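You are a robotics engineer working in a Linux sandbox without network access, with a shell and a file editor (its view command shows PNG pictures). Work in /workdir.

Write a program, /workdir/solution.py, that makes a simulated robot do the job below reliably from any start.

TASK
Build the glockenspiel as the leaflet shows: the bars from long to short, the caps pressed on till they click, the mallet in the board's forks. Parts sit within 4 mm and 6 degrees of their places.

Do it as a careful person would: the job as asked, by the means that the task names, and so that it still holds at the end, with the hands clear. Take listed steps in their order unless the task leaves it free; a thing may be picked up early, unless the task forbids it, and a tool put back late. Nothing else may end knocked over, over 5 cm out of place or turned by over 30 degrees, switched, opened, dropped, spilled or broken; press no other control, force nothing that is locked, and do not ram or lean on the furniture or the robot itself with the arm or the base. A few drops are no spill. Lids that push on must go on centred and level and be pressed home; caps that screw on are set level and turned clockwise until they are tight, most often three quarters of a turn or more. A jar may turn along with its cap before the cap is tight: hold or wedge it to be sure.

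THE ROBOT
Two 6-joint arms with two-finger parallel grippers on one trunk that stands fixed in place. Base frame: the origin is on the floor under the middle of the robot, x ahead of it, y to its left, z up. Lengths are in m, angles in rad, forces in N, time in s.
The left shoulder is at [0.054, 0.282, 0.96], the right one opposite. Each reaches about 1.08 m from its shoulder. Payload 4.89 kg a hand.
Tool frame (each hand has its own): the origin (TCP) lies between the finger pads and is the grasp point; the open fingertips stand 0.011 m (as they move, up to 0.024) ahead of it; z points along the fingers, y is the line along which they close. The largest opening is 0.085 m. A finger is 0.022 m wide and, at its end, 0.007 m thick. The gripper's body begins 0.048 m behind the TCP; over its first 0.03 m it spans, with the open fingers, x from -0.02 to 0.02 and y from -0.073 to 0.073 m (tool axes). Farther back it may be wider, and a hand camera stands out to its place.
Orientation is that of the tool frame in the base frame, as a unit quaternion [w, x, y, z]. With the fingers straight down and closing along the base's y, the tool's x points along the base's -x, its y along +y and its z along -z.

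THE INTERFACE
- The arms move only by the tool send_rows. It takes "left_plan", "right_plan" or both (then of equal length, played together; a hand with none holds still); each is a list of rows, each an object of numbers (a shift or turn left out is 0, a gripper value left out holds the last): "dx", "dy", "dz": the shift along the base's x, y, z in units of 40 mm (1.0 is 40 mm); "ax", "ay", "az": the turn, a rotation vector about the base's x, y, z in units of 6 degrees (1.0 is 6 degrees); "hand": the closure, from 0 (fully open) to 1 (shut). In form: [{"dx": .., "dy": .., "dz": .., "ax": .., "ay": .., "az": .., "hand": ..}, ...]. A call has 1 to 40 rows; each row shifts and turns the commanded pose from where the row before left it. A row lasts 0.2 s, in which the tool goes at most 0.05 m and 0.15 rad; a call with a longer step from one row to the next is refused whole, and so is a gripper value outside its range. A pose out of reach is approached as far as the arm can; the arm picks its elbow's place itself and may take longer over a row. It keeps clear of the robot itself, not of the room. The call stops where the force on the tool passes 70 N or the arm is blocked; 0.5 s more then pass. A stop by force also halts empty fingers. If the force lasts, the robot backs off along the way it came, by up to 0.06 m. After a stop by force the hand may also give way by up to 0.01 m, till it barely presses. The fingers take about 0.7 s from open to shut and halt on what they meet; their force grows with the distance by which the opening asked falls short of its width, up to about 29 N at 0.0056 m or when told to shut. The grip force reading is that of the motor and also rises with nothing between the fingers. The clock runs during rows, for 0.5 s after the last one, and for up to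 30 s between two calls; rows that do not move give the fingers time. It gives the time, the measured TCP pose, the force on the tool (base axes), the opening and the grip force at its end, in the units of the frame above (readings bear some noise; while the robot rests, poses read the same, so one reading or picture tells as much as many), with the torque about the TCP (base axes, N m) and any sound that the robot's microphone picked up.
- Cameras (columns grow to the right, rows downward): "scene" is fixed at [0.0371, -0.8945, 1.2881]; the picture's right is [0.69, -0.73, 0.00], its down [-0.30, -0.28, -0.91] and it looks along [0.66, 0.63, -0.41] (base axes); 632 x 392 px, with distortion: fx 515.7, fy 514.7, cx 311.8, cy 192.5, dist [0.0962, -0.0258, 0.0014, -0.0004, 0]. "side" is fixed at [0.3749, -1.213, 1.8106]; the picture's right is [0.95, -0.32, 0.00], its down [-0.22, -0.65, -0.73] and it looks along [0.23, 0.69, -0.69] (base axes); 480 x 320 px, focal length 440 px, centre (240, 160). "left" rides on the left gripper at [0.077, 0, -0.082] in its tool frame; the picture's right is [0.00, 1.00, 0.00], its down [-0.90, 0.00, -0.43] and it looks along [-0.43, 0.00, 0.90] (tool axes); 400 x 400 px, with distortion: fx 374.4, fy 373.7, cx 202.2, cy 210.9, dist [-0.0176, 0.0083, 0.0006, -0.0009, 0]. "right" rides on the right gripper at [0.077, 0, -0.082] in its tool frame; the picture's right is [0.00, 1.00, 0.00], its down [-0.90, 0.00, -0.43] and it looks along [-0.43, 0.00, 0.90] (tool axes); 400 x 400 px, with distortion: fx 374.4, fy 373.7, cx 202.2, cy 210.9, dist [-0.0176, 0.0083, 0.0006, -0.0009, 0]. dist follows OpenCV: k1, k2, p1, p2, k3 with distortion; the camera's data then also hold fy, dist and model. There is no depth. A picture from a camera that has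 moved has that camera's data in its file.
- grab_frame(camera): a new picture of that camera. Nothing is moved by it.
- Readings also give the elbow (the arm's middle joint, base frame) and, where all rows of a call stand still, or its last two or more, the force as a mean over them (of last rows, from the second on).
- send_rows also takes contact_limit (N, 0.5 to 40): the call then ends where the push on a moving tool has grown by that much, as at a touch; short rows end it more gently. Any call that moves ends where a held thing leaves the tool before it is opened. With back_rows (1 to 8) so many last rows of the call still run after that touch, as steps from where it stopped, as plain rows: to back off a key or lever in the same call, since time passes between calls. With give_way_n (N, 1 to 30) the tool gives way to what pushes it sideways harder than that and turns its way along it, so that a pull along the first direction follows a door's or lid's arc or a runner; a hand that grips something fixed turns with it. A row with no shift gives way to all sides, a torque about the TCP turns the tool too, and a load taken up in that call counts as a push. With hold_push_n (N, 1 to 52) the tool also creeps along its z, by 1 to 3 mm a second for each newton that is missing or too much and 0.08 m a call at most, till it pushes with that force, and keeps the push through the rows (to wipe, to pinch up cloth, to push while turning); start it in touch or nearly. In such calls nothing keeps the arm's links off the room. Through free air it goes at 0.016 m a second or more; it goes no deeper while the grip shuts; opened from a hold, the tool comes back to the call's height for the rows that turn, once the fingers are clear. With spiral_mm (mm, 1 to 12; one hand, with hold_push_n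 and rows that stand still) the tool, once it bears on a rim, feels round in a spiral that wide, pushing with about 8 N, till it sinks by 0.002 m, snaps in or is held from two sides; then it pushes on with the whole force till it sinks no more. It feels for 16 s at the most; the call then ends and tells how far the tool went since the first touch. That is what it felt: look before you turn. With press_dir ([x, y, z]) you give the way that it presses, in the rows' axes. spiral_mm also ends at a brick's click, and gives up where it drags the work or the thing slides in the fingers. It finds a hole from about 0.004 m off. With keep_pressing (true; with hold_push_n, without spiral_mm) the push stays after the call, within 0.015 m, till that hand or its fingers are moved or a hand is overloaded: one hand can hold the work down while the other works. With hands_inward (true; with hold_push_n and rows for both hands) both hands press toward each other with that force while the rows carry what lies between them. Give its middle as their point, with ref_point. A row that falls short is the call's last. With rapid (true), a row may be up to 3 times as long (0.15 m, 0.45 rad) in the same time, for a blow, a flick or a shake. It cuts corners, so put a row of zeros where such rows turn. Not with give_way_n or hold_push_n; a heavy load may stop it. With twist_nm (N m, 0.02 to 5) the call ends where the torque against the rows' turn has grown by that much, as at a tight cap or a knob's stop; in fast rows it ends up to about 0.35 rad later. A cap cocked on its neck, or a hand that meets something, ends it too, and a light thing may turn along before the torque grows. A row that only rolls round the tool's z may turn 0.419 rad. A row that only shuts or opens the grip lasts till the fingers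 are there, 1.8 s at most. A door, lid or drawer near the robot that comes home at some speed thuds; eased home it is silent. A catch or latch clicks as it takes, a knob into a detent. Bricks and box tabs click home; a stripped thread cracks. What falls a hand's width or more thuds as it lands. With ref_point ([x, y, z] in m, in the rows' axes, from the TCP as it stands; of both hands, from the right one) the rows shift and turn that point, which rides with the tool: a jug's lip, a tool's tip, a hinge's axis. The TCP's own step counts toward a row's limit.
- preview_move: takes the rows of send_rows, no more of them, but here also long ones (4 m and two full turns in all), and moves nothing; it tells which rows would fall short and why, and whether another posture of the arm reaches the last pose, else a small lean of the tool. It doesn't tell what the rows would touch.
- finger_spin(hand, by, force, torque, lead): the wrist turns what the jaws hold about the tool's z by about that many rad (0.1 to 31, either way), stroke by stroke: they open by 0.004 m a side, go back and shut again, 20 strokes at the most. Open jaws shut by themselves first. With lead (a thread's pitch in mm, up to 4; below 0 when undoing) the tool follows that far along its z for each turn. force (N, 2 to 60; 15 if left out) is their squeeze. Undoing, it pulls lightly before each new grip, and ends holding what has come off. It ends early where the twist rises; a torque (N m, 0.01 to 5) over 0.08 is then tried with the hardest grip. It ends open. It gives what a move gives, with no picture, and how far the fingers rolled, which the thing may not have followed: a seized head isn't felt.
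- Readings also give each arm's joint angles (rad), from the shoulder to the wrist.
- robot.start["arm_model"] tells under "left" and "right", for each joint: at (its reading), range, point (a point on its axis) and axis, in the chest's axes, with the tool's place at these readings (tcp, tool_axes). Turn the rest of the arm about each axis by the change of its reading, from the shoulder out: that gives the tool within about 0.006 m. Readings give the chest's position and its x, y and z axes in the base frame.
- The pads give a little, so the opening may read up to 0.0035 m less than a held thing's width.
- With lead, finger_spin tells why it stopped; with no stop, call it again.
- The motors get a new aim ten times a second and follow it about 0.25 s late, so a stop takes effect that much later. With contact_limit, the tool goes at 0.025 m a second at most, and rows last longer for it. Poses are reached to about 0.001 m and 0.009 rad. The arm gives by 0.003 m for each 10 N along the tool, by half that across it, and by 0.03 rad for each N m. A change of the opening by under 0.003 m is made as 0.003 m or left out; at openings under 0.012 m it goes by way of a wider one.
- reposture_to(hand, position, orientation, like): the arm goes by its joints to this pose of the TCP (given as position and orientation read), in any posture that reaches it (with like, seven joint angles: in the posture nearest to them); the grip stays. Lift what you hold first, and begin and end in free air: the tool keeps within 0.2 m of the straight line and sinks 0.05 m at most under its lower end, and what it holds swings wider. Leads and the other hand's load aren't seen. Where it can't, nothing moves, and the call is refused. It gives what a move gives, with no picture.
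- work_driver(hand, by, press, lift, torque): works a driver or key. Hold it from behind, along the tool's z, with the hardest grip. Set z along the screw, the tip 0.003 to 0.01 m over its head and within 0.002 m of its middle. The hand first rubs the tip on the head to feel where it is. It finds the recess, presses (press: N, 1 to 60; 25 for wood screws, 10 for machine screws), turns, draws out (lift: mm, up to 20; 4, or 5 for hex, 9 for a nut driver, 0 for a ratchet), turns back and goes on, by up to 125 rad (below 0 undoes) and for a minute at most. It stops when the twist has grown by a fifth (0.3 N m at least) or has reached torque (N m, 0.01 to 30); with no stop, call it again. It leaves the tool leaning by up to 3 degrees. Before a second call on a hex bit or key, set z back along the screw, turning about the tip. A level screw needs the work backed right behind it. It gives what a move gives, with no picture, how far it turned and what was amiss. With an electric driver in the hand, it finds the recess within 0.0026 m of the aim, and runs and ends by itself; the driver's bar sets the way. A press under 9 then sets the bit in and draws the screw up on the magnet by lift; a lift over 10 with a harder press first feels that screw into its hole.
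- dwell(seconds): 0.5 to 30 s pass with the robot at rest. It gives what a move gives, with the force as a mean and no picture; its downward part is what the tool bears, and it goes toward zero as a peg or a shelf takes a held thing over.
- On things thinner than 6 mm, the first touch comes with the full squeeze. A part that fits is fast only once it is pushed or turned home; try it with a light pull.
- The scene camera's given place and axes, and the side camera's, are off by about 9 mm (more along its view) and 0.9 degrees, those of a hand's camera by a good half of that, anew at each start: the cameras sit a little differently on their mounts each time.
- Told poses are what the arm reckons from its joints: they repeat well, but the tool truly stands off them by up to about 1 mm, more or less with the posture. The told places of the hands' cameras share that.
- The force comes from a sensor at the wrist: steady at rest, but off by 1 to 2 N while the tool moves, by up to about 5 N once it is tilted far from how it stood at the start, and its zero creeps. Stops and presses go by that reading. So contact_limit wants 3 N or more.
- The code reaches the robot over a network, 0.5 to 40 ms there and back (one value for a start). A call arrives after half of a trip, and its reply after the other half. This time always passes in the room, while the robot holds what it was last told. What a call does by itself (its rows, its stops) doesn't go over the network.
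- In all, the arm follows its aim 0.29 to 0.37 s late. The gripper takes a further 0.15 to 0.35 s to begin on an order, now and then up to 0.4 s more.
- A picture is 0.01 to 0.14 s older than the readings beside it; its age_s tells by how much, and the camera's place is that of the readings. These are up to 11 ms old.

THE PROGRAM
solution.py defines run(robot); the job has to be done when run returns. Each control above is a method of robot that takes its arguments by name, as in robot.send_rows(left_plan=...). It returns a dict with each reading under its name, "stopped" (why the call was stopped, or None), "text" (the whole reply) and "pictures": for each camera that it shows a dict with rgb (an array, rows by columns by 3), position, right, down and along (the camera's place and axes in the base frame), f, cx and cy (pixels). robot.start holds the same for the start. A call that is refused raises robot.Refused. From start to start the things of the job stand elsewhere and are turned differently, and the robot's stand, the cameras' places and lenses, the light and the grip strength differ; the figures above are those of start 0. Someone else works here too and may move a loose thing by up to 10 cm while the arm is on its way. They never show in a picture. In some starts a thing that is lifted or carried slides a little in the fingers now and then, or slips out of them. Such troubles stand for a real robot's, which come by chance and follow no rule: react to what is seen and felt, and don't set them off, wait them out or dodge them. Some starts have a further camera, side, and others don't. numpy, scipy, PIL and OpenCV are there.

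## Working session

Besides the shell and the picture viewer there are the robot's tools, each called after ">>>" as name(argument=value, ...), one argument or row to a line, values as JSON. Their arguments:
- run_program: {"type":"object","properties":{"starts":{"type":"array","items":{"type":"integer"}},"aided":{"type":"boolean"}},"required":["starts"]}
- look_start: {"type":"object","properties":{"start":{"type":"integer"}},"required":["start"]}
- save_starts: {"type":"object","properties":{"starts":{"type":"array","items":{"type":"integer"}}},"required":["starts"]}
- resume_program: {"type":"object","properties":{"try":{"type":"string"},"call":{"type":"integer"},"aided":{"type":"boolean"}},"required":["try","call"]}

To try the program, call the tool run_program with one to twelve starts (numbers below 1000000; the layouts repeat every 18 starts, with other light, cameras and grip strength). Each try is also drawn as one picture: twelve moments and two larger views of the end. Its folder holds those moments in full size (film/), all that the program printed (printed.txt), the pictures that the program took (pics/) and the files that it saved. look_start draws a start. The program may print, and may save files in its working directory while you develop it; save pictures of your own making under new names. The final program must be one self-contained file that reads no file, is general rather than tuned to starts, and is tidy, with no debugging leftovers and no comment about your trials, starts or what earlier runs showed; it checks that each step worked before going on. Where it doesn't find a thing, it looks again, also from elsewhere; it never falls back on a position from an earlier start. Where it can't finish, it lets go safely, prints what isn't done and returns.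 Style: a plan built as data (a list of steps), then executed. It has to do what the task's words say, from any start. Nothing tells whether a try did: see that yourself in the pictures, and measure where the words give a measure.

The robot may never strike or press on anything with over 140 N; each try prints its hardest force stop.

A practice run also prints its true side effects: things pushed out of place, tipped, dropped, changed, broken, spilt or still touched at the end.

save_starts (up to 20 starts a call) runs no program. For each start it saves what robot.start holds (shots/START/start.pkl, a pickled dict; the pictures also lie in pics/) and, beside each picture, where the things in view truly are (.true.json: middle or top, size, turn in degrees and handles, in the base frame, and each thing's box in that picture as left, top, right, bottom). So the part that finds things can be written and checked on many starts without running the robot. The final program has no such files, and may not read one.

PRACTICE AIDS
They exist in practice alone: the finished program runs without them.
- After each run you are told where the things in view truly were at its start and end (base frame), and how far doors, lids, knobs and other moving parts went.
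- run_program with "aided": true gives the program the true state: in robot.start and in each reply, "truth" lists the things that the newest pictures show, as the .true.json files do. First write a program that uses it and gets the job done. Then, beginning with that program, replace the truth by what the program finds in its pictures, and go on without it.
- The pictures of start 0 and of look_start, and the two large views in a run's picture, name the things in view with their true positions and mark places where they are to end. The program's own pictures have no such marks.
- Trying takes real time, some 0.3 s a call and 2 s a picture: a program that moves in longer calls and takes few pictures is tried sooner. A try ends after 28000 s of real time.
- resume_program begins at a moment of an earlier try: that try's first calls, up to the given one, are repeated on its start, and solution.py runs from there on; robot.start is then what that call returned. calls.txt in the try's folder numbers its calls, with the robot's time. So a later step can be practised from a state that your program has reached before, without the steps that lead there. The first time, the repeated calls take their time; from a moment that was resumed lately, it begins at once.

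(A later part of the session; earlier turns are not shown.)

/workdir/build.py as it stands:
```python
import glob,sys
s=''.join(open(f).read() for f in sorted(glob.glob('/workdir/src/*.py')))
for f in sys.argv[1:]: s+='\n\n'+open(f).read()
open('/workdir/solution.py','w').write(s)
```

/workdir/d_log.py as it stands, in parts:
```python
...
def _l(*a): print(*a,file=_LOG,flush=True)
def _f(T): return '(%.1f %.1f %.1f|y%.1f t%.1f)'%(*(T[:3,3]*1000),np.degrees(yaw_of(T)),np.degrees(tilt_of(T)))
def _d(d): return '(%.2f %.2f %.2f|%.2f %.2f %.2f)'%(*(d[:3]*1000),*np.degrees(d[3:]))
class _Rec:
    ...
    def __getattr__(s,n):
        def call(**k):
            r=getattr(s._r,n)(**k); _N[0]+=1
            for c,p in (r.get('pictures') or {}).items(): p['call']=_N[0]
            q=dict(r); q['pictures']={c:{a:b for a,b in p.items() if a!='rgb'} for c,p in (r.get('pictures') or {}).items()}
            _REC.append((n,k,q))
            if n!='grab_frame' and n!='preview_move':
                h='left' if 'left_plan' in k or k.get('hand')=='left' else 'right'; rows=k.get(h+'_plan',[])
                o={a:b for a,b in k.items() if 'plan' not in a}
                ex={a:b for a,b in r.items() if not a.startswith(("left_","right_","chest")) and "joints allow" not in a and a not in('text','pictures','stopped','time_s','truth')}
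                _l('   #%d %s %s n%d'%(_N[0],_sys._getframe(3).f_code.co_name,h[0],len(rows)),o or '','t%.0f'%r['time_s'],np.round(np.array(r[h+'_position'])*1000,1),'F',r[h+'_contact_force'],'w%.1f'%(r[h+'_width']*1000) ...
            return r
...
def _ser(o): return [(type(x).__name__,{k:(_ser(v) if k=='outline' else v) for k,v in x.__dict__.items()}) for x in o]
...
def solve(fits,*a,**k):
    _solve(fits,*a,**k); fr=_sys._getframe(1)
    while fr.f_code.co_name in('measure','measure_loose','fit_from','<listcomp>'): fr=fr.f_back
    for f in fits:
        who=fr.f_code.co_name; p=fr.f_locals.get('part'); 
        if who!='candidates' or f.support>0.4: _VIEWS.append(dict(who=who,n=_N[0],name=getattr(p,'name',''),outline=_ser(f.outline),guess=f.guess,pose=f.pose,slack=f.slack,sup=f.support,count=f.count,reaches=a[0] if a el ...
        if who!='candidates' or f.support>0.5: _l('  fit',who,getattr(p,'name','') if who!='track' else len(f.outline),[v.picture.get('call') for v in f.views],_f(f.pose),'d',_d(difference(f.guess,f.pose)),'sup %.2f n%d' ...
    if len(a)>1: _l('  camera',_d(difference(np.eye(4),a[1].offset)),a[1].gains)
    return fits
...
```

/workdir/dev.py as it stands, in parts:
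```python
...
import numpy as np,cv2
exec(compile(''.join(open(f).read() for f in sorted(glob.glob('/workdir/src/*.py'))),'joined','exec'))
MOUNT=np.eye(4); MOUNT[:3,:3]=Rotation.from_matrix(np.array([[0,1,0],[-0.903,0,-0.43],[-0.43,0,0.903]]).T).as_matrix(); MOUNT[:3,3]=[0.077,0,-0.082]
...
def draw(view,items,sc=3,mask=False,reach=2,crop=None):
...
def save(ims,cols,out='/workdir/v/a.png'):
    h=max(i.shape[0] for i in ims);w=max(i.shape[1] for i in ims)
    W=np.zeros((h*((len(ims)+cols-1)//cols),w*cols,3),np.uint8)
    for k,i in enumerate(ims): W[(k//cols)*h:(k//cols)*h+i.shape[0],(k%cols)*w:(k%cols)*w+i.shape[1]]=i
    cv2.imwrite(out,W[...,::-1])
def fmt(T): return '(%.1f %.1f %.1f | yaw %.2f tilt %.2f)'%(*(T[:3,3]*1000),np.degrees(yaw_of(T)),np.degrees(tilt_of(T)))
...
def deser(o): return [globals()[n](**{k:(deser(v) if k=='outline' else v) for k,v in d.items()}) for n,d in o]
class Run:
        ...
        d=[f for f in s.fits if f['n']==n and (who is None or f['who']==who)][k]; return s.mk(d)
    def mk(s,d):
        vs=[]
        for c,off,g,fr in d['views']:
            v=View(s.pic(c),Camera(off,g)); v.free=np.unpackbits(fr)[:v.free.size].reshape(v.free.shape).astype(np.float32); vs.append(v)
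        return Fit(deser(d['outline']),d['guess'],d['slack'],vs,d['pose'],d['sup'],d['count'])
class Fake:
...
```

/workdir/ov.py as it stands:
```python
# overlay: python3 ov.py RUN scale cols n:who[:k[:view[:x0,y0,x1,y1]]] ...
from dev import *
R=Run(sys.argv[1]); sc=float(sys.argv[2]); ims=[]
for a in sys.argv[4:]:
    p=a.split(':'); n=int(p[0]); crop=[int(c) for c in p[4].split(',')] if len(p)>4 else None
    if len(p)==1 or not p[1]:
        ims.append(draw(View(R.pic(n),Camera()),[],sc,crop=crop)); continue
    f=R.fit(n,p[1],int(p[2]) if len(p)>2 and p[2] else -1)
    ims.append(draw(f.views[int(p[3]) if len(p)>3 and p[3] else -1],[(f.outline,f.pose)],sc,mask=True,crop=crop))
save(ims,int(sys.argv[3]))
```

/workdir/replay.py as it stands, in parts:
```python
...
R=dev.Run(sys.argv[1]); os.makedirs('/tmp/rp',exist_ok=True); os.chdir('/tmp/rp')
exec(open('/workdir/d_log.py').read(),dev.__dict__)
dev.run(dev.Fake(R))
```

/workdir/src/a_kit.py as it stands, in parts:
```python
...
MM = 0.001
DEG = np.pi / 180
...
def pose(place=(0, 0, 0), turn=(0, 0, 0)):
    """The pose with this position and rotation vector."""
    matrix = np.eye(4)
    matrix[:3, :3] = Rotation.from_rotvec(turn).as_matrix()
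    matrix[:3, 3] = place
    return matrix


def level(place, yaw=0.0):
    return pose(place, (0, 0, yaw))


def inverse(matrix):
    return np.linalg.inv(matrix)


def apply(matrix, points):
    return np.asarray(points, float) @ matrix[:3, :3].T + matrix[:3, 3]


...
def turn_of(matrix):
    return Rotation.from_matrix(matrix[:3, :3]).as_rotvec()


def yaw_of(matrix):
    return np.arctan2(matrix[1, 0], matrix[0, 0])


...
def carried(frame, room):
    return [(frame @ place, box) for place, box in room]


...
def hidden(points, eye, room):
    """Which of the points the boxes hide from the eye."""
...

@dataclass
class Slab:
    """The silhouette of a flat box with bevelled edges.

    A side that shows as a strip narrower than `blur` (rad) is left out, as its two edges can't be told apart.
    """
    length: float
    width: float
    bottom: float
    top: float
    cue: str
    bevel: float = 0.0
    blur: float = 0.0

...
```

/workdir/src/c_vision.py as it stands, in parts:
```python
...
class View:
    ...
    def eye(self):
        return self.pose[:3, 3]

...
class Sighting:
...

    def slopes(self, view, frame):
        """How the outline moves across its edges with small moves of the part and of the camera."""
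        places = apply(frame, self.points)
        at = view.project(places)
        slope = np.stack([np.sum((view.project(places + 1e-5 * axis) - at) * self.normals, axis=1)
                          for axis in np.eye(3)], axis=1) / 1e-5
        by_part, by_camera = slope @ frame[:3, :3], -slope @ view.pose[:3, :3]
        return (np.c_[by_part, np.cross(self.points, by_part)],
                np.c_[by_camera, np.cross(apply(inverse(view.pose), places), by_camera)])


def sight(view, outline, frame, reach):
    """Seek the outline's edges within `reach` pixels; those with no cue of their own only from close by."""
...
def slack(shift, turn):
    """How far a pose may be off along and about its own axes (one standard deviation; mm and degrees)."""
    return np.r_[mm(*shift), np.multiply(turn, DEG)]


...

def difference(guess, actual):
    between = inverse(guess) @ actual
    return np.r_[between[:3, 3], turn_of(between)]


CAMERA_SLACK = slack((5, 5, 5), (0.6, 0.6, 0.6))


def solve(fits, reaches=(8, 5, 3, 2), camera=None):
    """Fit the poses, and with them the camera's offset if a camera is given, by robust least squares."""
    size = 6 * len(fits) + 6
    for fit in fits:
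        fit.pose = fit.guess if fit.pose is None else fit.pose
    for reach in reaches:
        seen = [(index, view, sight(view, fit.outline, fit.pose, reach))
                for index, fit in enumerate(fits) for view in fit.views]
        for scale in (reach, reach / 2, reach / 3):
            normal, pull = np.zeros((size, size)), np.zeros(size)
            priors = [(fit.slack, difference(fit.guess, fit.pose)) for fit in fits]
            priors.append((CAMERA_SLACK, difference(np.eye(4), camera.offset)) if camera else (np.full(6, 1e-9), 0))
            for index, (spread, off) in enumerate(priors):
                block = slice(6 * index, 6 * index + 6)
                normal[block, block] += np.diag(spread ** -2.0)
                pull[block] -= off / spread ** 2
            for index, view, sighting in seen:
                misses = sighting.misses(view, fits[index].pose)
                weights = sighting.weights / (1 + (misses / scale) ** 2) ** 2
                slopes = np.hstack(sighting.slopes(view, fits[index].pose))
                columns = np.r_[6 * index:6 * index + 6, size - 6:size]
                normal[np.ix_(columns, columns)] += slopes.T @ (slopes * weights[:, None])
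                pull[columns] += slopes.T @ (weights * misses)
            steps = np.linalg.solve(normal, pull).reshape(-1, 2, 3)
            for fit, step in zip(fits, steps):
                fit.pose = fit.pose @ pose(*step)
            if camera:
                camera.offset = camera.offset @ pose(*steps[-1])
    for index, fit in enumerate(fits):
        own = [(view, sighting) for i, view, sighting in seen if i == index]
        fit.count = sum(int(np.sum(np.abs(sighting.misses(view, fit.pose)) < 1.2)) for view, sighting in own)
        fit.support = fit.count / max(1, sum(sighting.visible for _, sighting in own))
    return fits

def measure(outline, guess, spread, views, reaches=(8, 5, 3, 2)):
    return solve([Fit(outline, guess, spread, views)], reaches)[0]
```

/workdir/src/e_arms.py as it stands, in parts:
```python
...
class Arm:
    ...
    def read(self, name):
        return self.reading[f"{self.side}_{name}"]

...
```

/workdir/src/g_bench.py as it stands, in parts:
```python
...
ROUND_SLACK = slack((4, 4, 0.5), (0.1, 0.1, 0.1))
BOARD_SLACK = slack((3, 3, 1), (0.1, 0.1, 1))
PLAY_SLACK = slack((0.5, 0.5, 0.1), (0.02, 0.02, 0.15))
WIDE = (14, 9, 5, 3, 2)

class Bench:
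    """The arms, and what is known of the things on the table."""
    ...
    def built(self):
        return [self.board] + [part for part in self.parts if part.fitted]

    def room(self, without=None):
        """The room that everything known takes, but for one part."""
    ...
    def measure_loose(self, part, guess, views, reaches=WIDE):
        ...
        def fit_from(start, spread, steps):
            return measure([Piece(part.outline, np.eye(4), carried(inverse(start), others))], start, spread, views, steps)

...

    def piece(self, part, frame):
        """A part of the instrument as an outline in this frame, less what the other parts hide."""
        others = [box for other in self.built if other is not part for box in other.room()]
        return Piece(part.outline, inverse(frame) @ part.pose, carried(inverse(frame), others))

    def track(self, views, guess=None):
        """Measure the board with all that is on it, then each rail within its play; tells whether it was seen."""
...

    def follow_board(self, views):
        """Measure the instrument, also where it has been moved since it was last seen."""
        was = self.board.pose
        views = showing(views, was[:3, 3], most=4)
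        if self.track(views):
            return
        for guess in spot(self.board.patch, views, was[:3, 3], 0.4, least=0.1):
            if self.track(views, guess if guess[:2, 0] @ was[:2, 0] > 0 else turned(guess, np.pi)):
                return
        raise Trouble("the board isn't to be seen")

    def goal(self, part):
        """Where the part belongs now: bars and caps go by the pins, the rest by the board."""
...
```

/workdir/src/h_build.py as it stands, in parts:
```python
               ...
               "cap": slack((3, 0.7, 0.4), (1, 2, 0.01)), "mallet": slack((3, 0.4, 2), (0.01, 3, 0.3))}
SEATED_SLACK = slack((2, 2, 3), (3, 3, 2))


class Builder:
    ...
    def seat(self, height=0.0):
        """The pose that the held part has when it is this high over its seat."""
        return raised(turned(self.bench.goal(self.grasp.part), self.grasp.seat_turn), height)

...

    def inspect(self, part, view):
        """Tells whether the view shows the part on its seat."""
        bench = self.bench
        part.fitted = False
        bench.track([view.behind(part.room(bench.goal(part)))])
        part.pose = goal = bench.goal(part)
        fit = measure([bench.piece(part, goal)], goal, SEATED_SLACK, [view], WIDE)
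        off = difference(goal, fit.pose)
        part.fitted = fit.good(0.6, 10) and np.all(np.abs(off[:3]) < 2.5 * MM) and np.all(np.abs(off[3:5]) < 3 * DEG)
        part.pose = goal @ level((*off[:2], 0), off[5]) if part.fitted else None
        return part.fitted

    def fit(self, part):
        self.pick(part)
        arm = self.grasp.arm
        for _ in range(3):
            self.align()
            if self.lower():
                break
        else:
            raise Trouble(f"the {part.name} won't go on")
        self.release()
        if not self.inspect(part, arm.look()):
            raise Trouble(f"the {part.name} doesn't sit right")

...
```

```bash
cd /workdir && sed -n '/plan purple/,/TROUBLE/p' runs/012_start18/log.txt | grep -E "track [0-9][0-9]|track [3-9]|see_held|lower" | cut -c1-150; python3 ov.py 012 2 3 115:track:0 269:track:0 266:see_held 105:confirm 109:see_held 120:track:0
```

```text
  fit see_held purple bar [214] (971.0 259.3 730.7|y-0.1 t0.4) d (0.49 -0.90 -0.09|-0.37 0.09 -0.12) sup 0.97 n115
  fit see_held purple bar [217] (839.5 -170.0 799.9|y-1.8 t0.9) d (1.14 0.69 -0.79|-0.01 -0.39 -0.07) sup 0.96 n115
  fit track 9 [217] (824.8 -88.6 719.2|y-93.2 t0.2) d (-0.17 -0.60 -0.20|0.07 -0.02 0.04) sup 0.67 n300
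  fit see_held purple bar [224] (838.3 -171.2 772.4|y-2.0 t0.1) d (-0.00 -0.24 0.44|0.07 -0.00 0.04) sup 0.98 n118
  fit track 9 [217, 224] (825.6 -88.3 718.6|y-93.4 t0.3) d (-0.35 0.75 -0.60|0.20 0.01 -0.12) sup 0.65 n544
  fit see_held purple bar [226] (839.0 -171.2 771.7|y-2.8 t0.0) d (-0.04 -0.12 -0.00|0.01 -0.02 -0.15) sup 0.97 n115
  fit track 9 [217, 226] (825.8 -88.1 718.4|y-93.4 t0.5) d (-0.23 0.27 -0.18|0.11 0.01 -0.03) sup 0.69 n575
   #227 lower l n1 {'contact_limit': 5.0} t338 [ 832.8 -171.3  785.9] F [-1.5, -0.7, -0.2] w24.8 stopped in row 1 (left hand): the force on the tool c
  fit see_held purple bar [228] (839.2 -171.5 762.2|y-2.7 t7.3) d (-0.42 0.22 0.61|0.21 -6.88 0.21) sup 0.96 n117
  fit see_held purple bar [231] (838.7 -171.2 799.3|y-2.6 t0.2) d (-0.48 -0.24 -0.20|-0.11 -0.10 -0.01) sup 0.97 n116
  fit track 9 [231] (826.3 -88.3 718.2|y-93.3 t0.5) d (0.16 0.42 -0.20|0.01 0.02 0.13) sup 0.70 n340
  fit see_held purple bar [235] (839.5 -170.9 771.5|y-3.2 t0.3) d (-0.23 0.07 0.10|-0.11 0.15 0.03) sup 0.91 n108
  fit track 9 [231, 235] (826.4 -88.2 718.2|y-93.3 t0.4) d (-0.10 0.17 0.03|-0.08 0.02 -0.05) sup 0.71 n593
   #236 lower l n1 {'contact_limit': 5.0} t347 [ 836.6 -170.4  781.4] F [-1.0, -0.8, 0.3] w24.8  
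  fit see_held purple bar [237] (840.0 -171.0 757.1|y-3.3 t0.5) d (0.84 -0.23 0.13|-0.22 -0.19 -0.11) sup 0.89 n106
  fit track 9 [240] (826.2 -88.4 718.4|y-93.3 t0.4) d (0.17 -0.18 0.16|0.01 0.00 0.06) sup 0.76 n325
  fit see_held pink bar [247] (708.5 190.4 732.0|y-8.3 t0.2) d (0.30 -0.40 -0.07|-0.06 -0.22 0.01) sup 0.98 n121
  fit see_held pink bar [250] (838.6 -203.1 798.1|y-3.5 t0.6) d (0.29 0.19 -0.60|-0.04 -0.11 -0.10) sup 0.93 n114
  fit track 10 [250] (824.1 -87.8 721.5|y-93.1 t0.3) d (-0.48 -2.16 3.13|-0.14 -0.28 0.17) sup 0.82 n265
  fit see_held pink bar [253] (835.9 -202.0 775.1|y-3.4 t0.3) d (-0.17 0.15 0.40|0.16 0.19 0.05) sup 0.96 n116
  fit track 10 [250, 253] (823.9 -87.7 721.5|y-93.2 t0.3) d (-0.02 -0.17 0.04|-0.17 -0.19 -0.10) sup 0.74 n444
  fit see_held pink bar [256] (836.0 -202.0 775.3|y-4.4 t0.2) d (0.15 -0.57 -0.05|0.08 -0.03 0.01) sup 0.94 n116
  fit track 10 [250, 256] (823.9 -87.9 721.4|y-93.2 t0.4) d (0.14 -0.01 -0.15|-0.08 -0.09 0.00) sup 0.82 n495
   #257 lower r n1 {'contact_limit': 5.0} t378 [ 833.9 -201.6  791.2] F [-0.9, 0.7, -1.4] w24.8 stopped in row 1 (right hand): the force on the tool c
  fit see_held pink bar [258] (836.3 -201.7 766.6|y-4.3 t0.6) d (-0.27 0.23 0.03|-0.11 -0.36 0.04) sup 0.93 n115
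  fit see_held pink bar [261] (835.8 -201.6 804.5|y-4.4 t0.2) d (-0.17 0.16 0.31|-0.17 0.23 -0.08) sup 0.86 n105
  fit track 10 [261] (824.4 -87.9 721.0|y-93.3 t0.5) d (0.00 0.53 -0.41|-0.04 -0.11 -0.11) sup 0.91 n282
  fit see_held pink bar [264] (836.8 -201.9 774.9|y-4.7 t0.4) d (0.47 -0.28 -0.17|0.33 -0.34 0.06) sup 0.91 n112
  fit track 10 [261, 264] (824.2 -87.9 720.9|y-93.3 t0.6) d (0.05 -0.25 -0.03|-0.02 -0.08 0.04) sup 0.88 n518
   #265 lower r n1 {'contact_limit': 5.0} t385 [ 834.5 -201.8  785. ] F [-0.5, 0.6, 0.1] w24.8  
  fit see_held pink bar [266] (836.9 -201.6 760.3|y-4.7 t0.4) d (-0.19 0.27 -0.23|-0.21 0.00 0.08) sup 0.91 n110
  fit track 10 [269] (824.4 -88.1 720.6|y-93.3 t0.7) d (0.10 0.23 -0.39|-0.02 -0.07 -0.01) sup 0.87 n334
```

View /workdir/v/a.png

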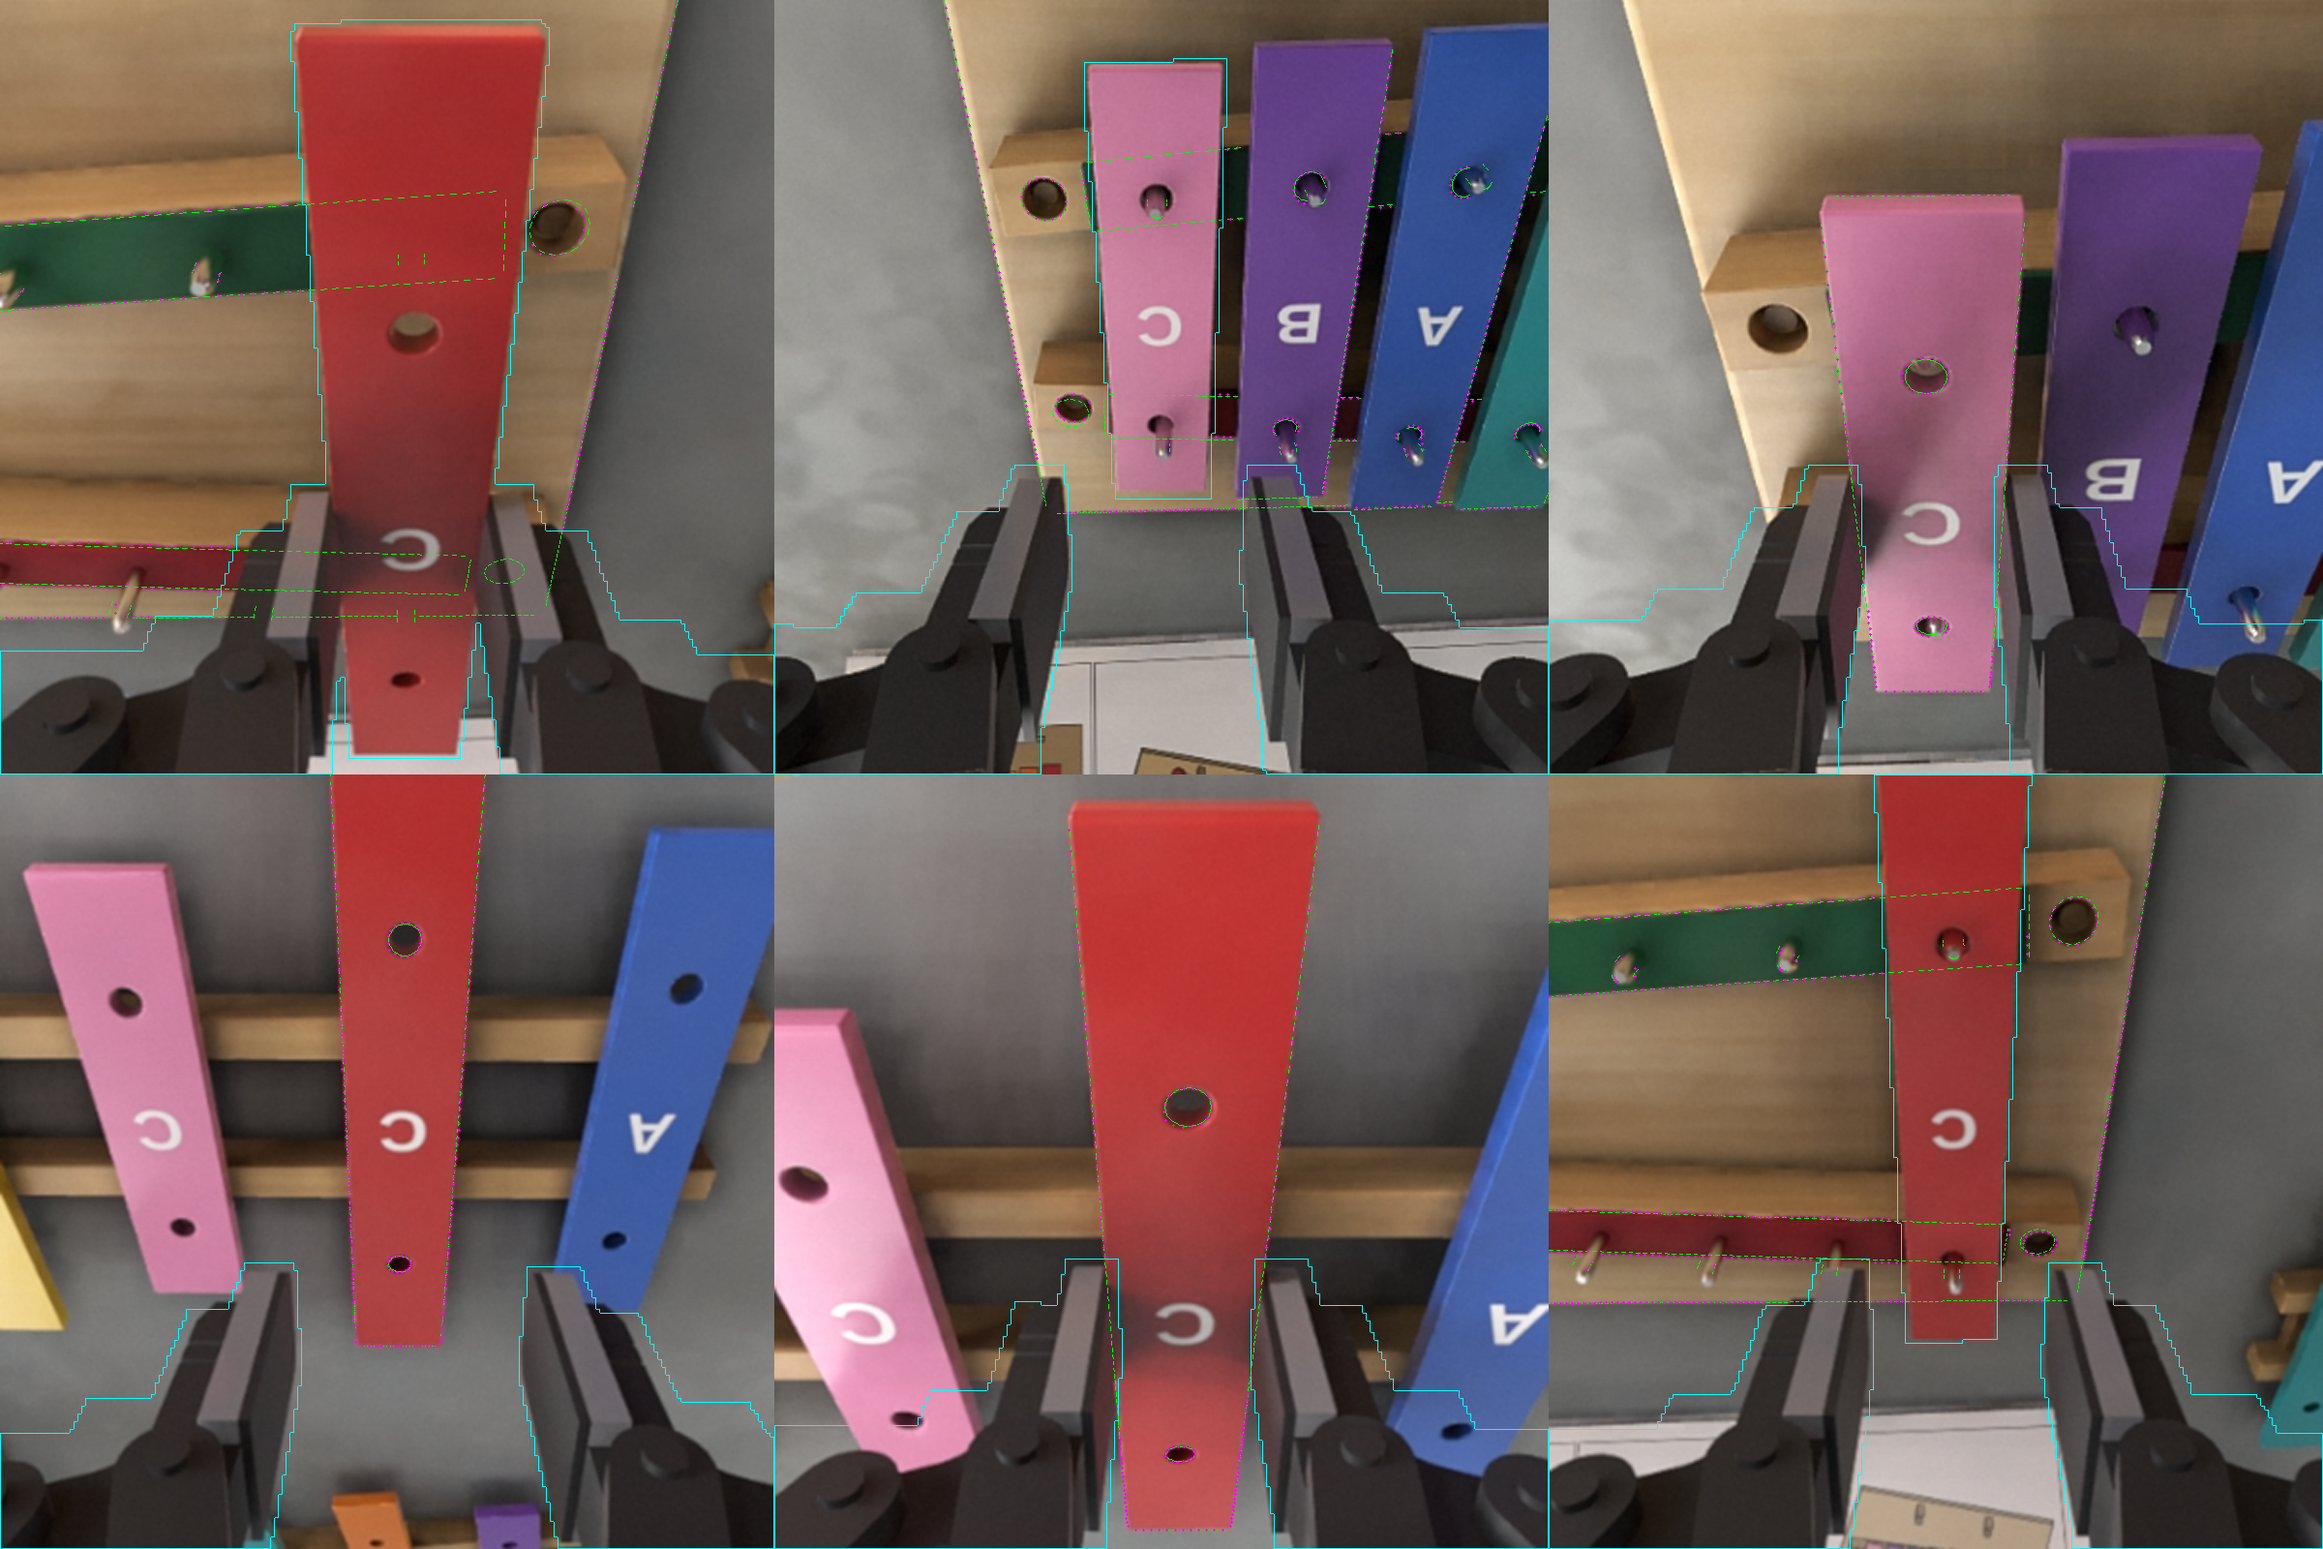

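```bash
cd /workdir && python3 - <<'EOF'
def sub(f,a,b):
    s=open('/workdir/src/'+f).read(); assert a in s,(f,a); open('/workdir/src/'+f,'w').write(s.replace(a,b,1))
s=open('src/c_vision.py').read()
a=s.index('@dataclass\nclass Fit:'); b=s.index('def measure(')
s=s[:a]+'''def difference(guess, actual):
    between = inverse(guess) @ actual
    return np.r_[between[:3, 3], turn_of(between)]


@dataclass(eq=False)
class Fit:
    """An outline whose pose is to be measured in some views. With a parent, the guess is in the parent's frame."""
    outline: list
    guess: np.ndarray
    slack: np.ndarray
    views: list
    parent: "Fit" = None
    pose: np.ndarray = None
    count: int = 0
    visible: int = 0

    @property
    def expected(self):
        return self.parent.pose @ self.guess if self.parent else self.guess

    @property
    def off(self):
        return difference(self.expected, self.pose)

    @property
    def support(self):
        """The share of the outline's visible points at which an edge was found."""
        return self.count / max(1, self.visible)

    def good(self, support=0.72, count=15):
        return self.support >= support and self.count >= count


def in_frame(frame):
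    """The matrix that tells a small shift and turn in the axes of this frame."""
    back = inverse(frame)
    return np.block([[back[:3, :3], np.cross(back[:3, 3], back[:3, :3].T).T], [np.zeros((3, 3)), back[:3, :3]]])


CAMERA_SLACK = slack((5, 5, 5), (0.6, 0.6, 0.6))


def solve(fits, reaches=(8, 5, 3, 2), camera=None):
    """Fit the poses, and with them the camera's offset if a camera is given, by robust least squares."""
    size = 6 * len(fits) + 6
    columns = dict(zip([*fits, None], np.arange(size).reshape(-1, 6)))

    def add(misses, weights, slopes):
        chosen, slope = np.concatenate([columns[fit] for fit in slopes]), np.hstack(list(slopes.values()))
        normal[np.ix_(chosen, chosen)] += slope.T @ (slope * weights[:, None])
        pull[chosen] += slope.T @ (weights * misses)

    for fit in fits:
        fit.pose = fit.expected if fit.pose is None else fit.pose
    for reach in reaches:
        seen = [(fit, view, sight(view, fit.outline, fit.pose, reach)) for fit in fits for view in fit.views]
        for scale in (reach, reach / 2, reach / 3):
            normal, pull = np.zeros((size, size)), np.zeros(size)
            if camera:
                add(-difference(np.eye(4), camera.offset), CAMERA_SLACK ** -2, {None: np.eye(6)})
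            else:
                add(np.zeros(6), np.full(6, 1e18), {None: np.eye(6)})
            for fit in fits:
                add(-fit.off, fit.slack ** -2, {fit: np.eye(6), **({fit.parent: -in_frame(fit.guess)} if fit.parent else {})})
            for fit, view, sighting in seen:
                if len(sighting.points):
                    misses = sighting.misses(view, fit.pose)
                    add(misses, sighting.weights / (1 + (misses / scale) ** 2) ** 2,
                        dict(zip((fit, None), sighting.slopes(view, fit.pose))))
            steps = np.linalg.solve(normal, pull).reshape(-1, 2, 3)
            for fit, step in zip(fits, steps):
                fit.pose = fit.pose @ pose(*step)
            if camera:
                camera.offset = camera.offset @ pose(*steps[-1])
    for fit, view, sighting in seen:
        fit.count += int(np.sum(np.abs(sighting.misses(view, fit.pose)) < 1.2))
        fit.visible += int(sighting.visible)
    return fits


'''+s[b:]
open('src/c_vision.py','w').write(s)

s=open('src/g_bench.py').read()
a=s.index('    def piece(self, part, frame):'); b=s.index('    def follow_board(')
s=s[:a]+'''    def track(self, views, guess=None, doubted=()):
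        """Measure the board and all that is on it, each part within its play unless it is doubted.

        Gives each part's fit, or None if the views don't show the instrument there.
        """
        def outline(part):
            others = [box for other in self.built if other is not part for box in other.room()]
            return [Piece(part.outline, carried(inverse(part.pose), others))]

        guess = self.board.pose if guess is None else guess
        board = Fit(outline(self.board), level((*guess[:2, 3], self.table), yaw_of(guess)), BOARD_SLACK, views)
        fits = {self.board: board}
        for part in self.built[1:]:
            fits[part] = Fit(outline(part), part.seat, DOUBT_SLACK if part in doubted else PLAY_SLACKS[part.kind], views, board)
        solve(list(fits.values()), WIDE)
        sure = [fit for part, fit in fits.items() if part not in doubted]
        if sum(fit.count for fit in sure) < max(40, 0.65 * sum(fit.visible for fit in sure)):
            return None
        for part, fit in fits.items():
            part.pose = fit.pose
        return fits

'''+s[b:]
s=s.replace("Piece(part.outline, np.eye(4), carried(inverse(start), others))","Piece(part.outline, carried(inverse(start), others))")
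s=s.replace('''BOARD_SLACK = slack((3, 3, 1), (0.1, 0.1, 1))
PLAY_SLACK = slack((0.5, 0.5, 0.1), (0.02, 0.02, 0.15))
''','''BOARD_SLACK = slack((3, 3, 0.4), (0.1, 0.1, 1))
PLAY_SLACKS = {"rail": slack((0.4, 0.4, 0.05), (0.02, 0.02, 0.15)), "bar": slack((0.8, 0.8, 0.1), (0.1, 0.1, 0.8)),
               "cap": slack((0.6, 0.6, 0.3), (0.1, 0.1, 0.1)), "mallet": slack((2, 0.7, 0.7), (0.1, 0.3, 0.5))}
DOUBT_SLACK = slack((2, 2, 2), (2, 2, 2))
''')
open('src/g_bench.py','w').write(s)
s=open('src/a_kit.py').read()
a=s.index('@dataclass\nclass Piece:')
s=s[:a]+'''@dataclass
class Piece:
    """An outline, less the edges that the given boxes hide."""
    outline: list
    hiders: list

    def edges(self, eye):
        own = [edge for shape in self.outline for edge in shape.edges(eye)]
        for cue in dict.fromkeys(edge[3] for edge in own):
            columns = [np.vstack(column) for column in zip(*(edge[:3] for edge in own if edge[3] == cue))]
            clear = ~hidden(columns[0], eye, self.hiders)
            yield *(column[clear] for column in columns), cue
'''
open('src/a_kit.py','w').write(s)
s=open('src/h_build.py').read()
a=s.index('    def inspect(self, part, view):'); b=s.index('    def fit(self, part):')
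s=s[:a]+'''    def inspect(self, part, view):
        """Tells whether the view shows the part on its seat."""
        part.pose, part.fitted = self.bench.goal(part), True
        fits = self.bench.track([view], doubted=[part])
        part.fitted = bool(fits) and sits_right(fits[part])
        part.pose = part.pose if part.fitted else None
        return part.fitted

'''+s[b:]
s=s.replace('''SEATED_SLACK = slack((2, 2, 3), (3, 3, 2))

''','''

def sits_right(fit):
    return bool(fit.good(0.6, 10) and np.all(np.abs(fit.off) < slack((3, 3, 3), (4, 3, 4))))

''')
open('src/h_build.py','w').write(s)
s=open('dev.py').read()
s=s.replace("return Fit(deser(d['outline']),d['guess'],d['slack'],vs,d['pose'],d['sup'],d['count'])","return Fit(deser(d['outline']) if ol else None,d['guess'],d['slack'],vs,None,d['pose'],d['count'],round(d['count']/max(d['sup'],1e-3)))").replace("def mk(s,d):","def mk(s,d,ol=True):")
open('dev.py','w').write(s)
EOF
cat > t23.py <<'EOF'
from dev import *
import time
R=Run('012'); b=Bench(Fake(R)); b.board.pose=level((.8266,-.0886,.7199),-93.2*DEG); prev=0; keep={}
for d in R.fits:
    if d['who']=='track' and d['n']!=prev and 66<d['n']<270:
        prev=d['n']; k=len(d['outline'])-1; f=R.mk(d,False); side='left' if 'left' in R.png[d['n']] else 'right'
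        b.busy=b.arms[side=='right']; b.busy.table={'left':.7187,'right':.7199}[side]
        for p in b.parts[:k]:
            if not p.fitted: p.pose=b.board.pose@p.seat; p.fitted=True
        t=time.time(); F=b.track(f.views); keep[d['n']]=F
        if F and k>1: print(d['n'],side[0],k,fmt(b.board.pose)[:30],*[np.round(F[r].off[[0,1,5]]*[1e3,1e3,57.3],1) for r in b.rails],np.round(b.goal(b.bars[4])[:2,3]*1e3,1),'%.2f %.1fs'%(sum(f.count for f in F.values())/sum(f.visible for f in F.values()),time.time()-t))
        if not F: print(d['n'],'lost')
save([draw(keep[n][b.board].views[-1],[(f.outline,f.pose) for f in keep[n].values()],2,True) for n in map(int,sys.argv[1:])],3)
EOF
python3 t23.py 115 189 226
```

```text
112 l 2 (825.8 -90.6 719.0 | yaw -93.1 [ 0.2 -0.6  0.1] [ 0.1  0.2 -0. ] [ 842.4 -107.7] 0.91 0.2s
115 l 2 (826.3 -90.5 718.6 | yaw -93.1 [-0.3 -0.4  0.1] [ 0.6 -0.1  0. ] [ 842.9 -107.6] 0.84 0.3s
120 l 2 (826.1 -90.4 719.0 | yaw -93.2 [-0.  -0.3  0. ] [ 0.4 -0.1 -0. ] [ 842.8 -107.6] 0.86 0.2s
129 l 3 (825.8 -90.5 719.0 | yaw -93.2 [ 0.2 -0.4 -0. ] [ 0.5  0.1 -0. ] [ 842.4 -107.8] 0.85 0.2s
133 l 3 (826.3 -90.2 718.5 | yaw -93.2 [ 0.2 -0.2 -0. ] [ 0.6 -0.2 -0. ] [ 842.8 -107.6] 0.80 0.3s
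138 l 3 (826.0 -90.0 718.9 | yaw -93.2 [-0.3 -0.1 -0. ] [-0.3 -0.2  0. ] [ 842.7 -106.7] 0.82 0.2s
147 l 4 (825.8 -89.9 719.0 | yaw -93.3 [ 0.1 -0.5 -0.1] [-0.1  0.1  0.1] [ 842.4 -106.9] 0.83 0.2s
153 l 4 (825.8 -90.0 719.0 | yaw -93.3 [ 0.1 -0.5 -0.1] [0.  0.1 0.1] [ 842.3 -107. ] 0.77 0.3s
158 l 4 (826.1 -89.8 718.9 | yaw -93.2 [-0.  -0.2 -0. ] [-0.1 -0.1  0.1] [ 842.8 -106.7] 0.80 0.2s
167 l 5 (825.6 -89.7 719.0 | yaw -93.1 [-0.1 -0.4 -0. ] [ 0.3  0.1 -0. ] [ 842.4 -106.7] 0.84 0.2s
171 l 5 (825.9 -89.5 718.6 | yaw -93.2 [-0.1 -0.2 -0.1] [ 0.2 -0.   0. ] [ 842.6 -106.5] 0.80 0.4s
176 l 5 (825.9 -89.6 719.1 | yaw -93.1 [ 0.  -0.1 -0. ] [ 0.  0. -0.] [ 842.7 -106.6] 0.83 0.2s
185 l 6 (825.4 -90.6 719.0 | yaw -93.0 [-0.2 -0.2 -0.1] [ 0.1  0.1 -0. ] [ 842.3 -107.4] 0.88 0.2s
187 l 6 (825.7 -90.1 718.7 | yaw -93.0 [-0.2  0.  -0. ] [-0.  -0.1  0. ] [ 842.6 -106.8] 0.82 0.4s
192 l 6 (825.6 -89.8 719.0 | yaw -93.1 [-0.2  0.1 -0. ] [ 0.1  0.1 -0. ] [ 842.5 -106.7] 0.85 0.2s
201 l 7 (825.7 -89.7 719.0 | yaw -93.1 [-0.   0.4  0. ] [-0.2 -0.2  0. ] [ 842.6 -106.6] 0.76 0.2s
203 l 7 (826.0 -89.5 718.6 | yaw -93.2 [0.1 0.2 0. ] [-0.3 -0.2  0. ] [ 842.8 -106.4] 0.72 0.5s
208 l 7 (825.4 -90.0 719.0 | yaw -93.2 [-0.2  0.2  0. ] [-0.3  0.  -0.1] [ 842.4 -106.7] 0.86 0.2s
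217 l 8 (825.1 -89.7 718.8 | yaw -93.1 [-0.1  0.1  0. ] [-0.6 -0.3  0. ] [ 841.9 -106.3] 0.83 0.3s
224 l 8 (825.4 -89.9 718.5 | yaw -93.0 [-0.   0.2  0. ] [-0.5 -0.7 -0. ] [ 842.  -106.5] 0.81 0.5s
226 l 8 (825.0 -89.8 718.8 | yaw -93.0 [-0.   0.2  0.1] [-0.5 -0.6  0. ] [ 841.8 -106.4] 0.78 0.5s
231 l 8 (825.4 -90.0 718.9 | yaw -93.1 [-0.1  0.2  0. ] [-0.5 -0.3  0. ] [ 842.3 -106.6] 0.90 0.3s
235 l 8 (825.7 -90.1 718.8 | yaw -93.1 [-0.2  0.2 -0. ] [-0.7 -0.4  0. ] [ 842.5 -106.6] 0.85 0.5s
240 l 8 (826.0 -90.2 718.8 | yaw -93.2 [-0.2  0.2  0. ] [-0.5 -0.1 -0. ] [ 842.9 -106.9] 0.87 0.3s
250 r 9 (825.5 -88.5 720.1 | yaw -93.2 [0.1 0.2 0. ] [-0.  -0.2 -0.1] [ 842.3 -105.5] 0.94 0.3s
253 r 9 (825.5 -88.5 720.2 | yaw -93.2 [0.1 0.2 0. ] [-0.  -0.3 -0. ] [ 842.4 -105.5] 0.89 0.5s
256 r 9 (825.4 -88.6 720.2 | yaw -93.1 [0.1 0.2 0. ] [-0.1 -0.3 -0. ] [ 842.3 -105.6] 0.89 0.5s
261 r 9 (825.5 -88.6 720.2 | yaw -93.2 [0. 0. 0.] [-0.1 -0.1 -0. ] [ 842.4 -105.5] 0.94 0.3s
264 r 9 (825.6 -88.7 720.3 | yaw -93.1 [-0.   0.2  0. ] [-0.  -0.1 -0. ] [ 842.5 -105.6] 0.90 0.5s
269 r 9 (825.6 -88.7 720.2 | yaw -93.2 [ 0.1 -0.1 -0.1] [-0.2 -0.   0. ] [ 842.4 -105.6] 0.90 0.3sTraceback (most recent call last):
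  File "/workdir/t23.py", line 13, in <module>
    save([draw(keep[n][b.board].views[-1],[(f.outline,f.pose) for f in keep[n].values()],2,True) for n in map(int,sys.argv[1:])],3)
               ~~~~^^^
KeyError: 189
```

```bash
cd /workdir; python3 t23.py 115 203 226 > /dev/null; ls v/a.png
```

```text
v/a.png
```

View /workdir/v/a.png

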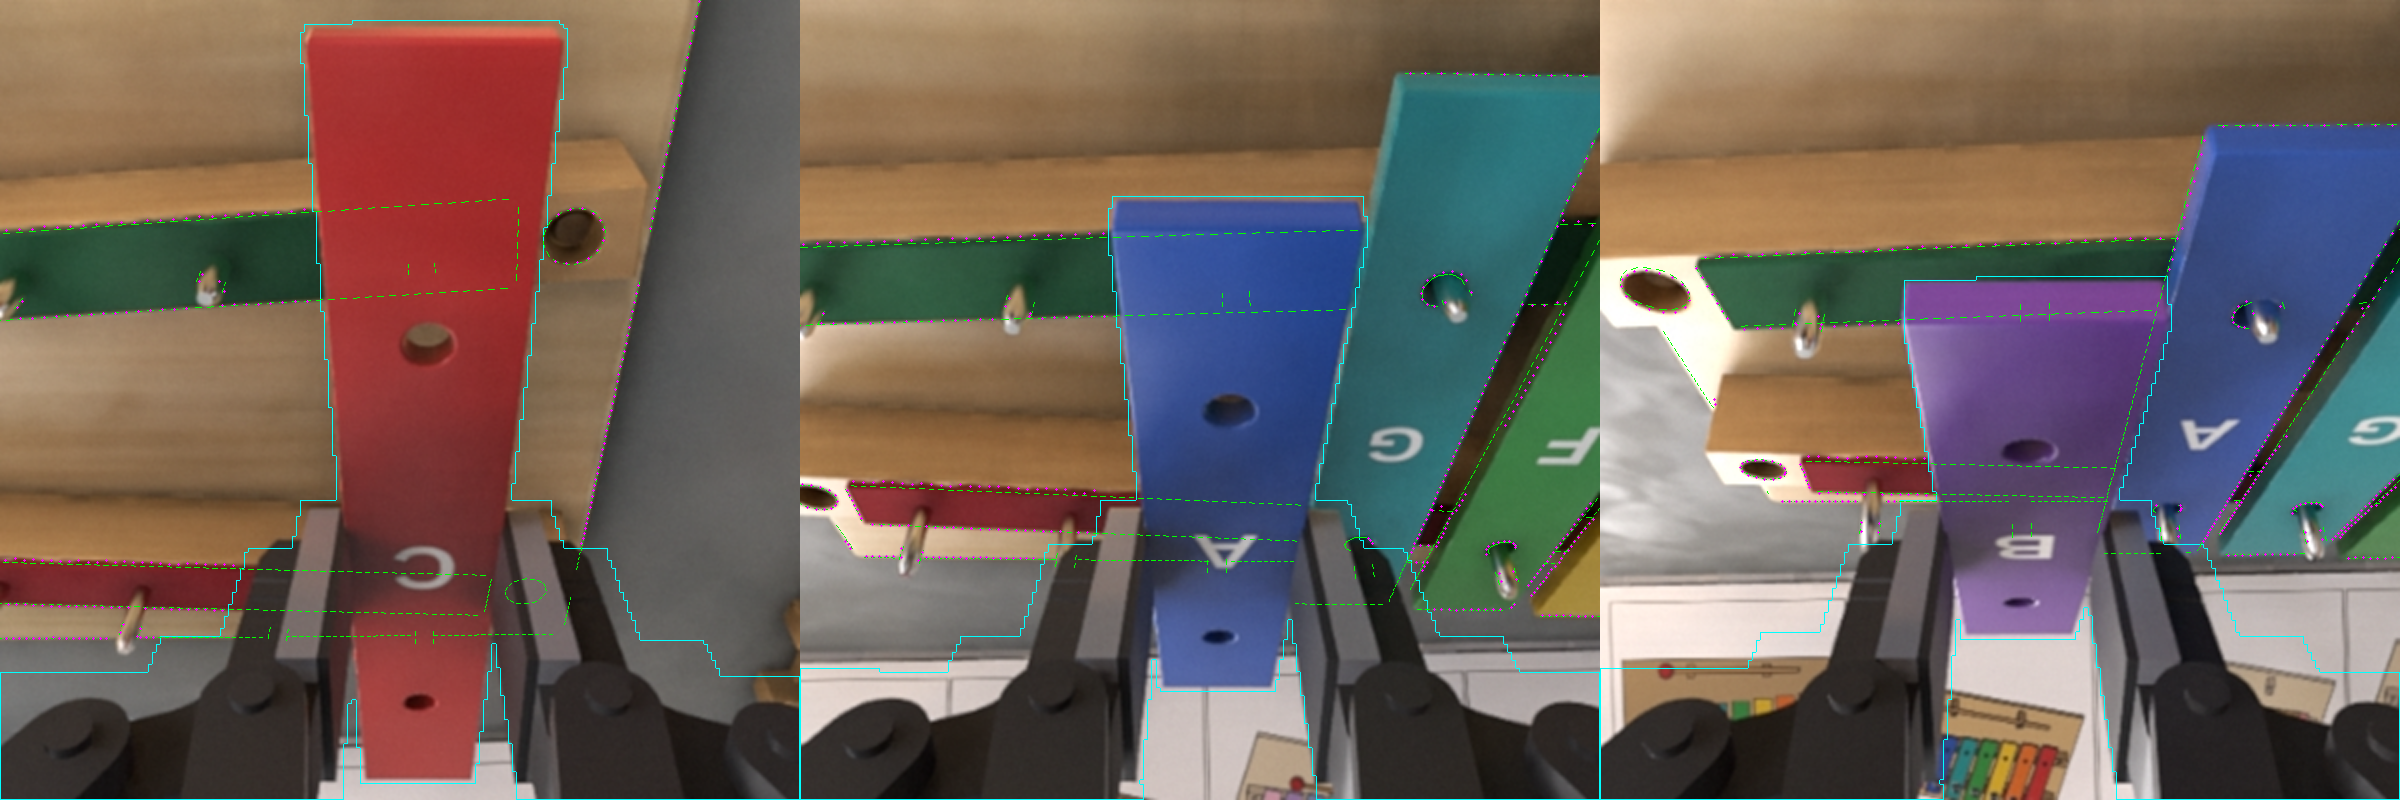

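```bash
cd /workdir && python3 - <<'EOF'
def sub(f,a,b):
    s=open('/workdir/src/'+f).read(); assert a in s,(f,a); open('/workdir/src/'+f,'w').write(s.replace(a,b,1))
sub('c_vision.py','''        fit.count += int(np.sum(np.abs(sighting.misses(view, fit.pose)) < 1.2))
''','''        fit.count += sighting.hits(view, fit.pose)
''')
sub('c_vision.py','''    def slopes(self''','''    def hits(self, view, frame):
        """How many of the edges lie on the outline, within about a pixel or half a millimetre."""
        half_mm = 0.5 * MM * view.focal[0] / np.linalg.norm(apply(frame, self.points) - view.eye, axis=1)
        return int(np.sum(np.abs(self.misses(view, frame)) < np.maximum(1.2, half_mm)))

    def slopes(self''')
sub('g_bench.py','max(40, 0.65 * sum','max(40, 0.6 * sum')
s=open('d_log.py').read()
a=s.index('    for f in fits:\n'); b=s.index("    if len(a)>1")
s=s[:a]+'''    who=fr.f_code.co_name; p=fr.f_locals.get('part'); f=fits[0]; name=getattr(p,'name','')
    if who!='candidates' or f.support>0.4: _VIEWS.append(dict(who=who,n=_N[0],name=name,outline=_ser(f.outline),guess=f.guess,pose=f.pose,slack=f.slack,sup=f.support,count=f.count,kids=[(_ser(g.outline),g.pose) for g in fits[1:]],views=[(v.picture.get('call'),v.camera.offset,v.camera.gains,np.packbits(v.free>0.5)) for v in f.views]))
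    calls=[v.picture.get('call') for v in f.views]
    if who=='track':
        _l('  track',len(fits),calls,_f(f.pose),'d',_d(f.off),'sup %.2f'%(sum(g.count for g in fits)/max(1,sum(g.visible for g in fits))))
        for q,g in fr.f_locals['fits'].items():
            if q in fr.f_locals['doubted']: _l('  seated',q.name,calls,_d(g.off),'sup %.2f n%d'%(g.support,g.count))
    elif who!='candidates' or f.support>0.5: _l('  fit',who,name,calls,_f(f.pose),'d',_d(f.off),'sup %.2f n%d'%(f.support,f.count))
'''+s[b:]
s=s.replace("str(ex or '')[:200])","str(ex or '')[:200],('TEXT '+r['text'][:60]+' .. '+r['text'][-150:]).replace(chr(10),'|') if 'hold_push_n' in k and _N[0]<0 else '')")
open('d_log.py','w').write(s)
s=open('ov.py').read()
s=s.replace("[(f.outline,f.pose)]","[(f.outline,f.pose)]+f.kids"); open('ov.py','w').write(s)
s=open('dev.py').read()
s=s.replace("        return Fit(deser(d['outline'])","        f=Fit(deser(d['outline'])").replace("round(d['count']/max(d['sup'],1e-3)))","round(d['count']/max(d['sup'],1e-3)))\n        f.kids=[(deser(o),p) for o,p in d.get('kids',[])]; return f")
open('dev.py','w').write(s)
EOF
python3 t23.py 115 | tail -3; python3 build.py d_log.py
```

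```text
261 r 9 (825.5 -88.6 720.2 | yaw -93.2 [0. 0. 0.] [-0.1 -0.1 -0. ] [ 842.4 -105.5] 0.94 0.3s
264 r 9 (825.6 -88.7 720.3 | yaw -93.1 [-0.   0.2  0. ] [-0.  -0.1 -0. ] [ 842.5 -105.6] 0.90 0.5s
269 r 9 (825.6 -88.7 720.2 | yaw -93.2 [ 0.1 -0.1 -0.1] [-0.2 -0.   0. ] [ 842.4 -105.6] 0.90 0.3s
```

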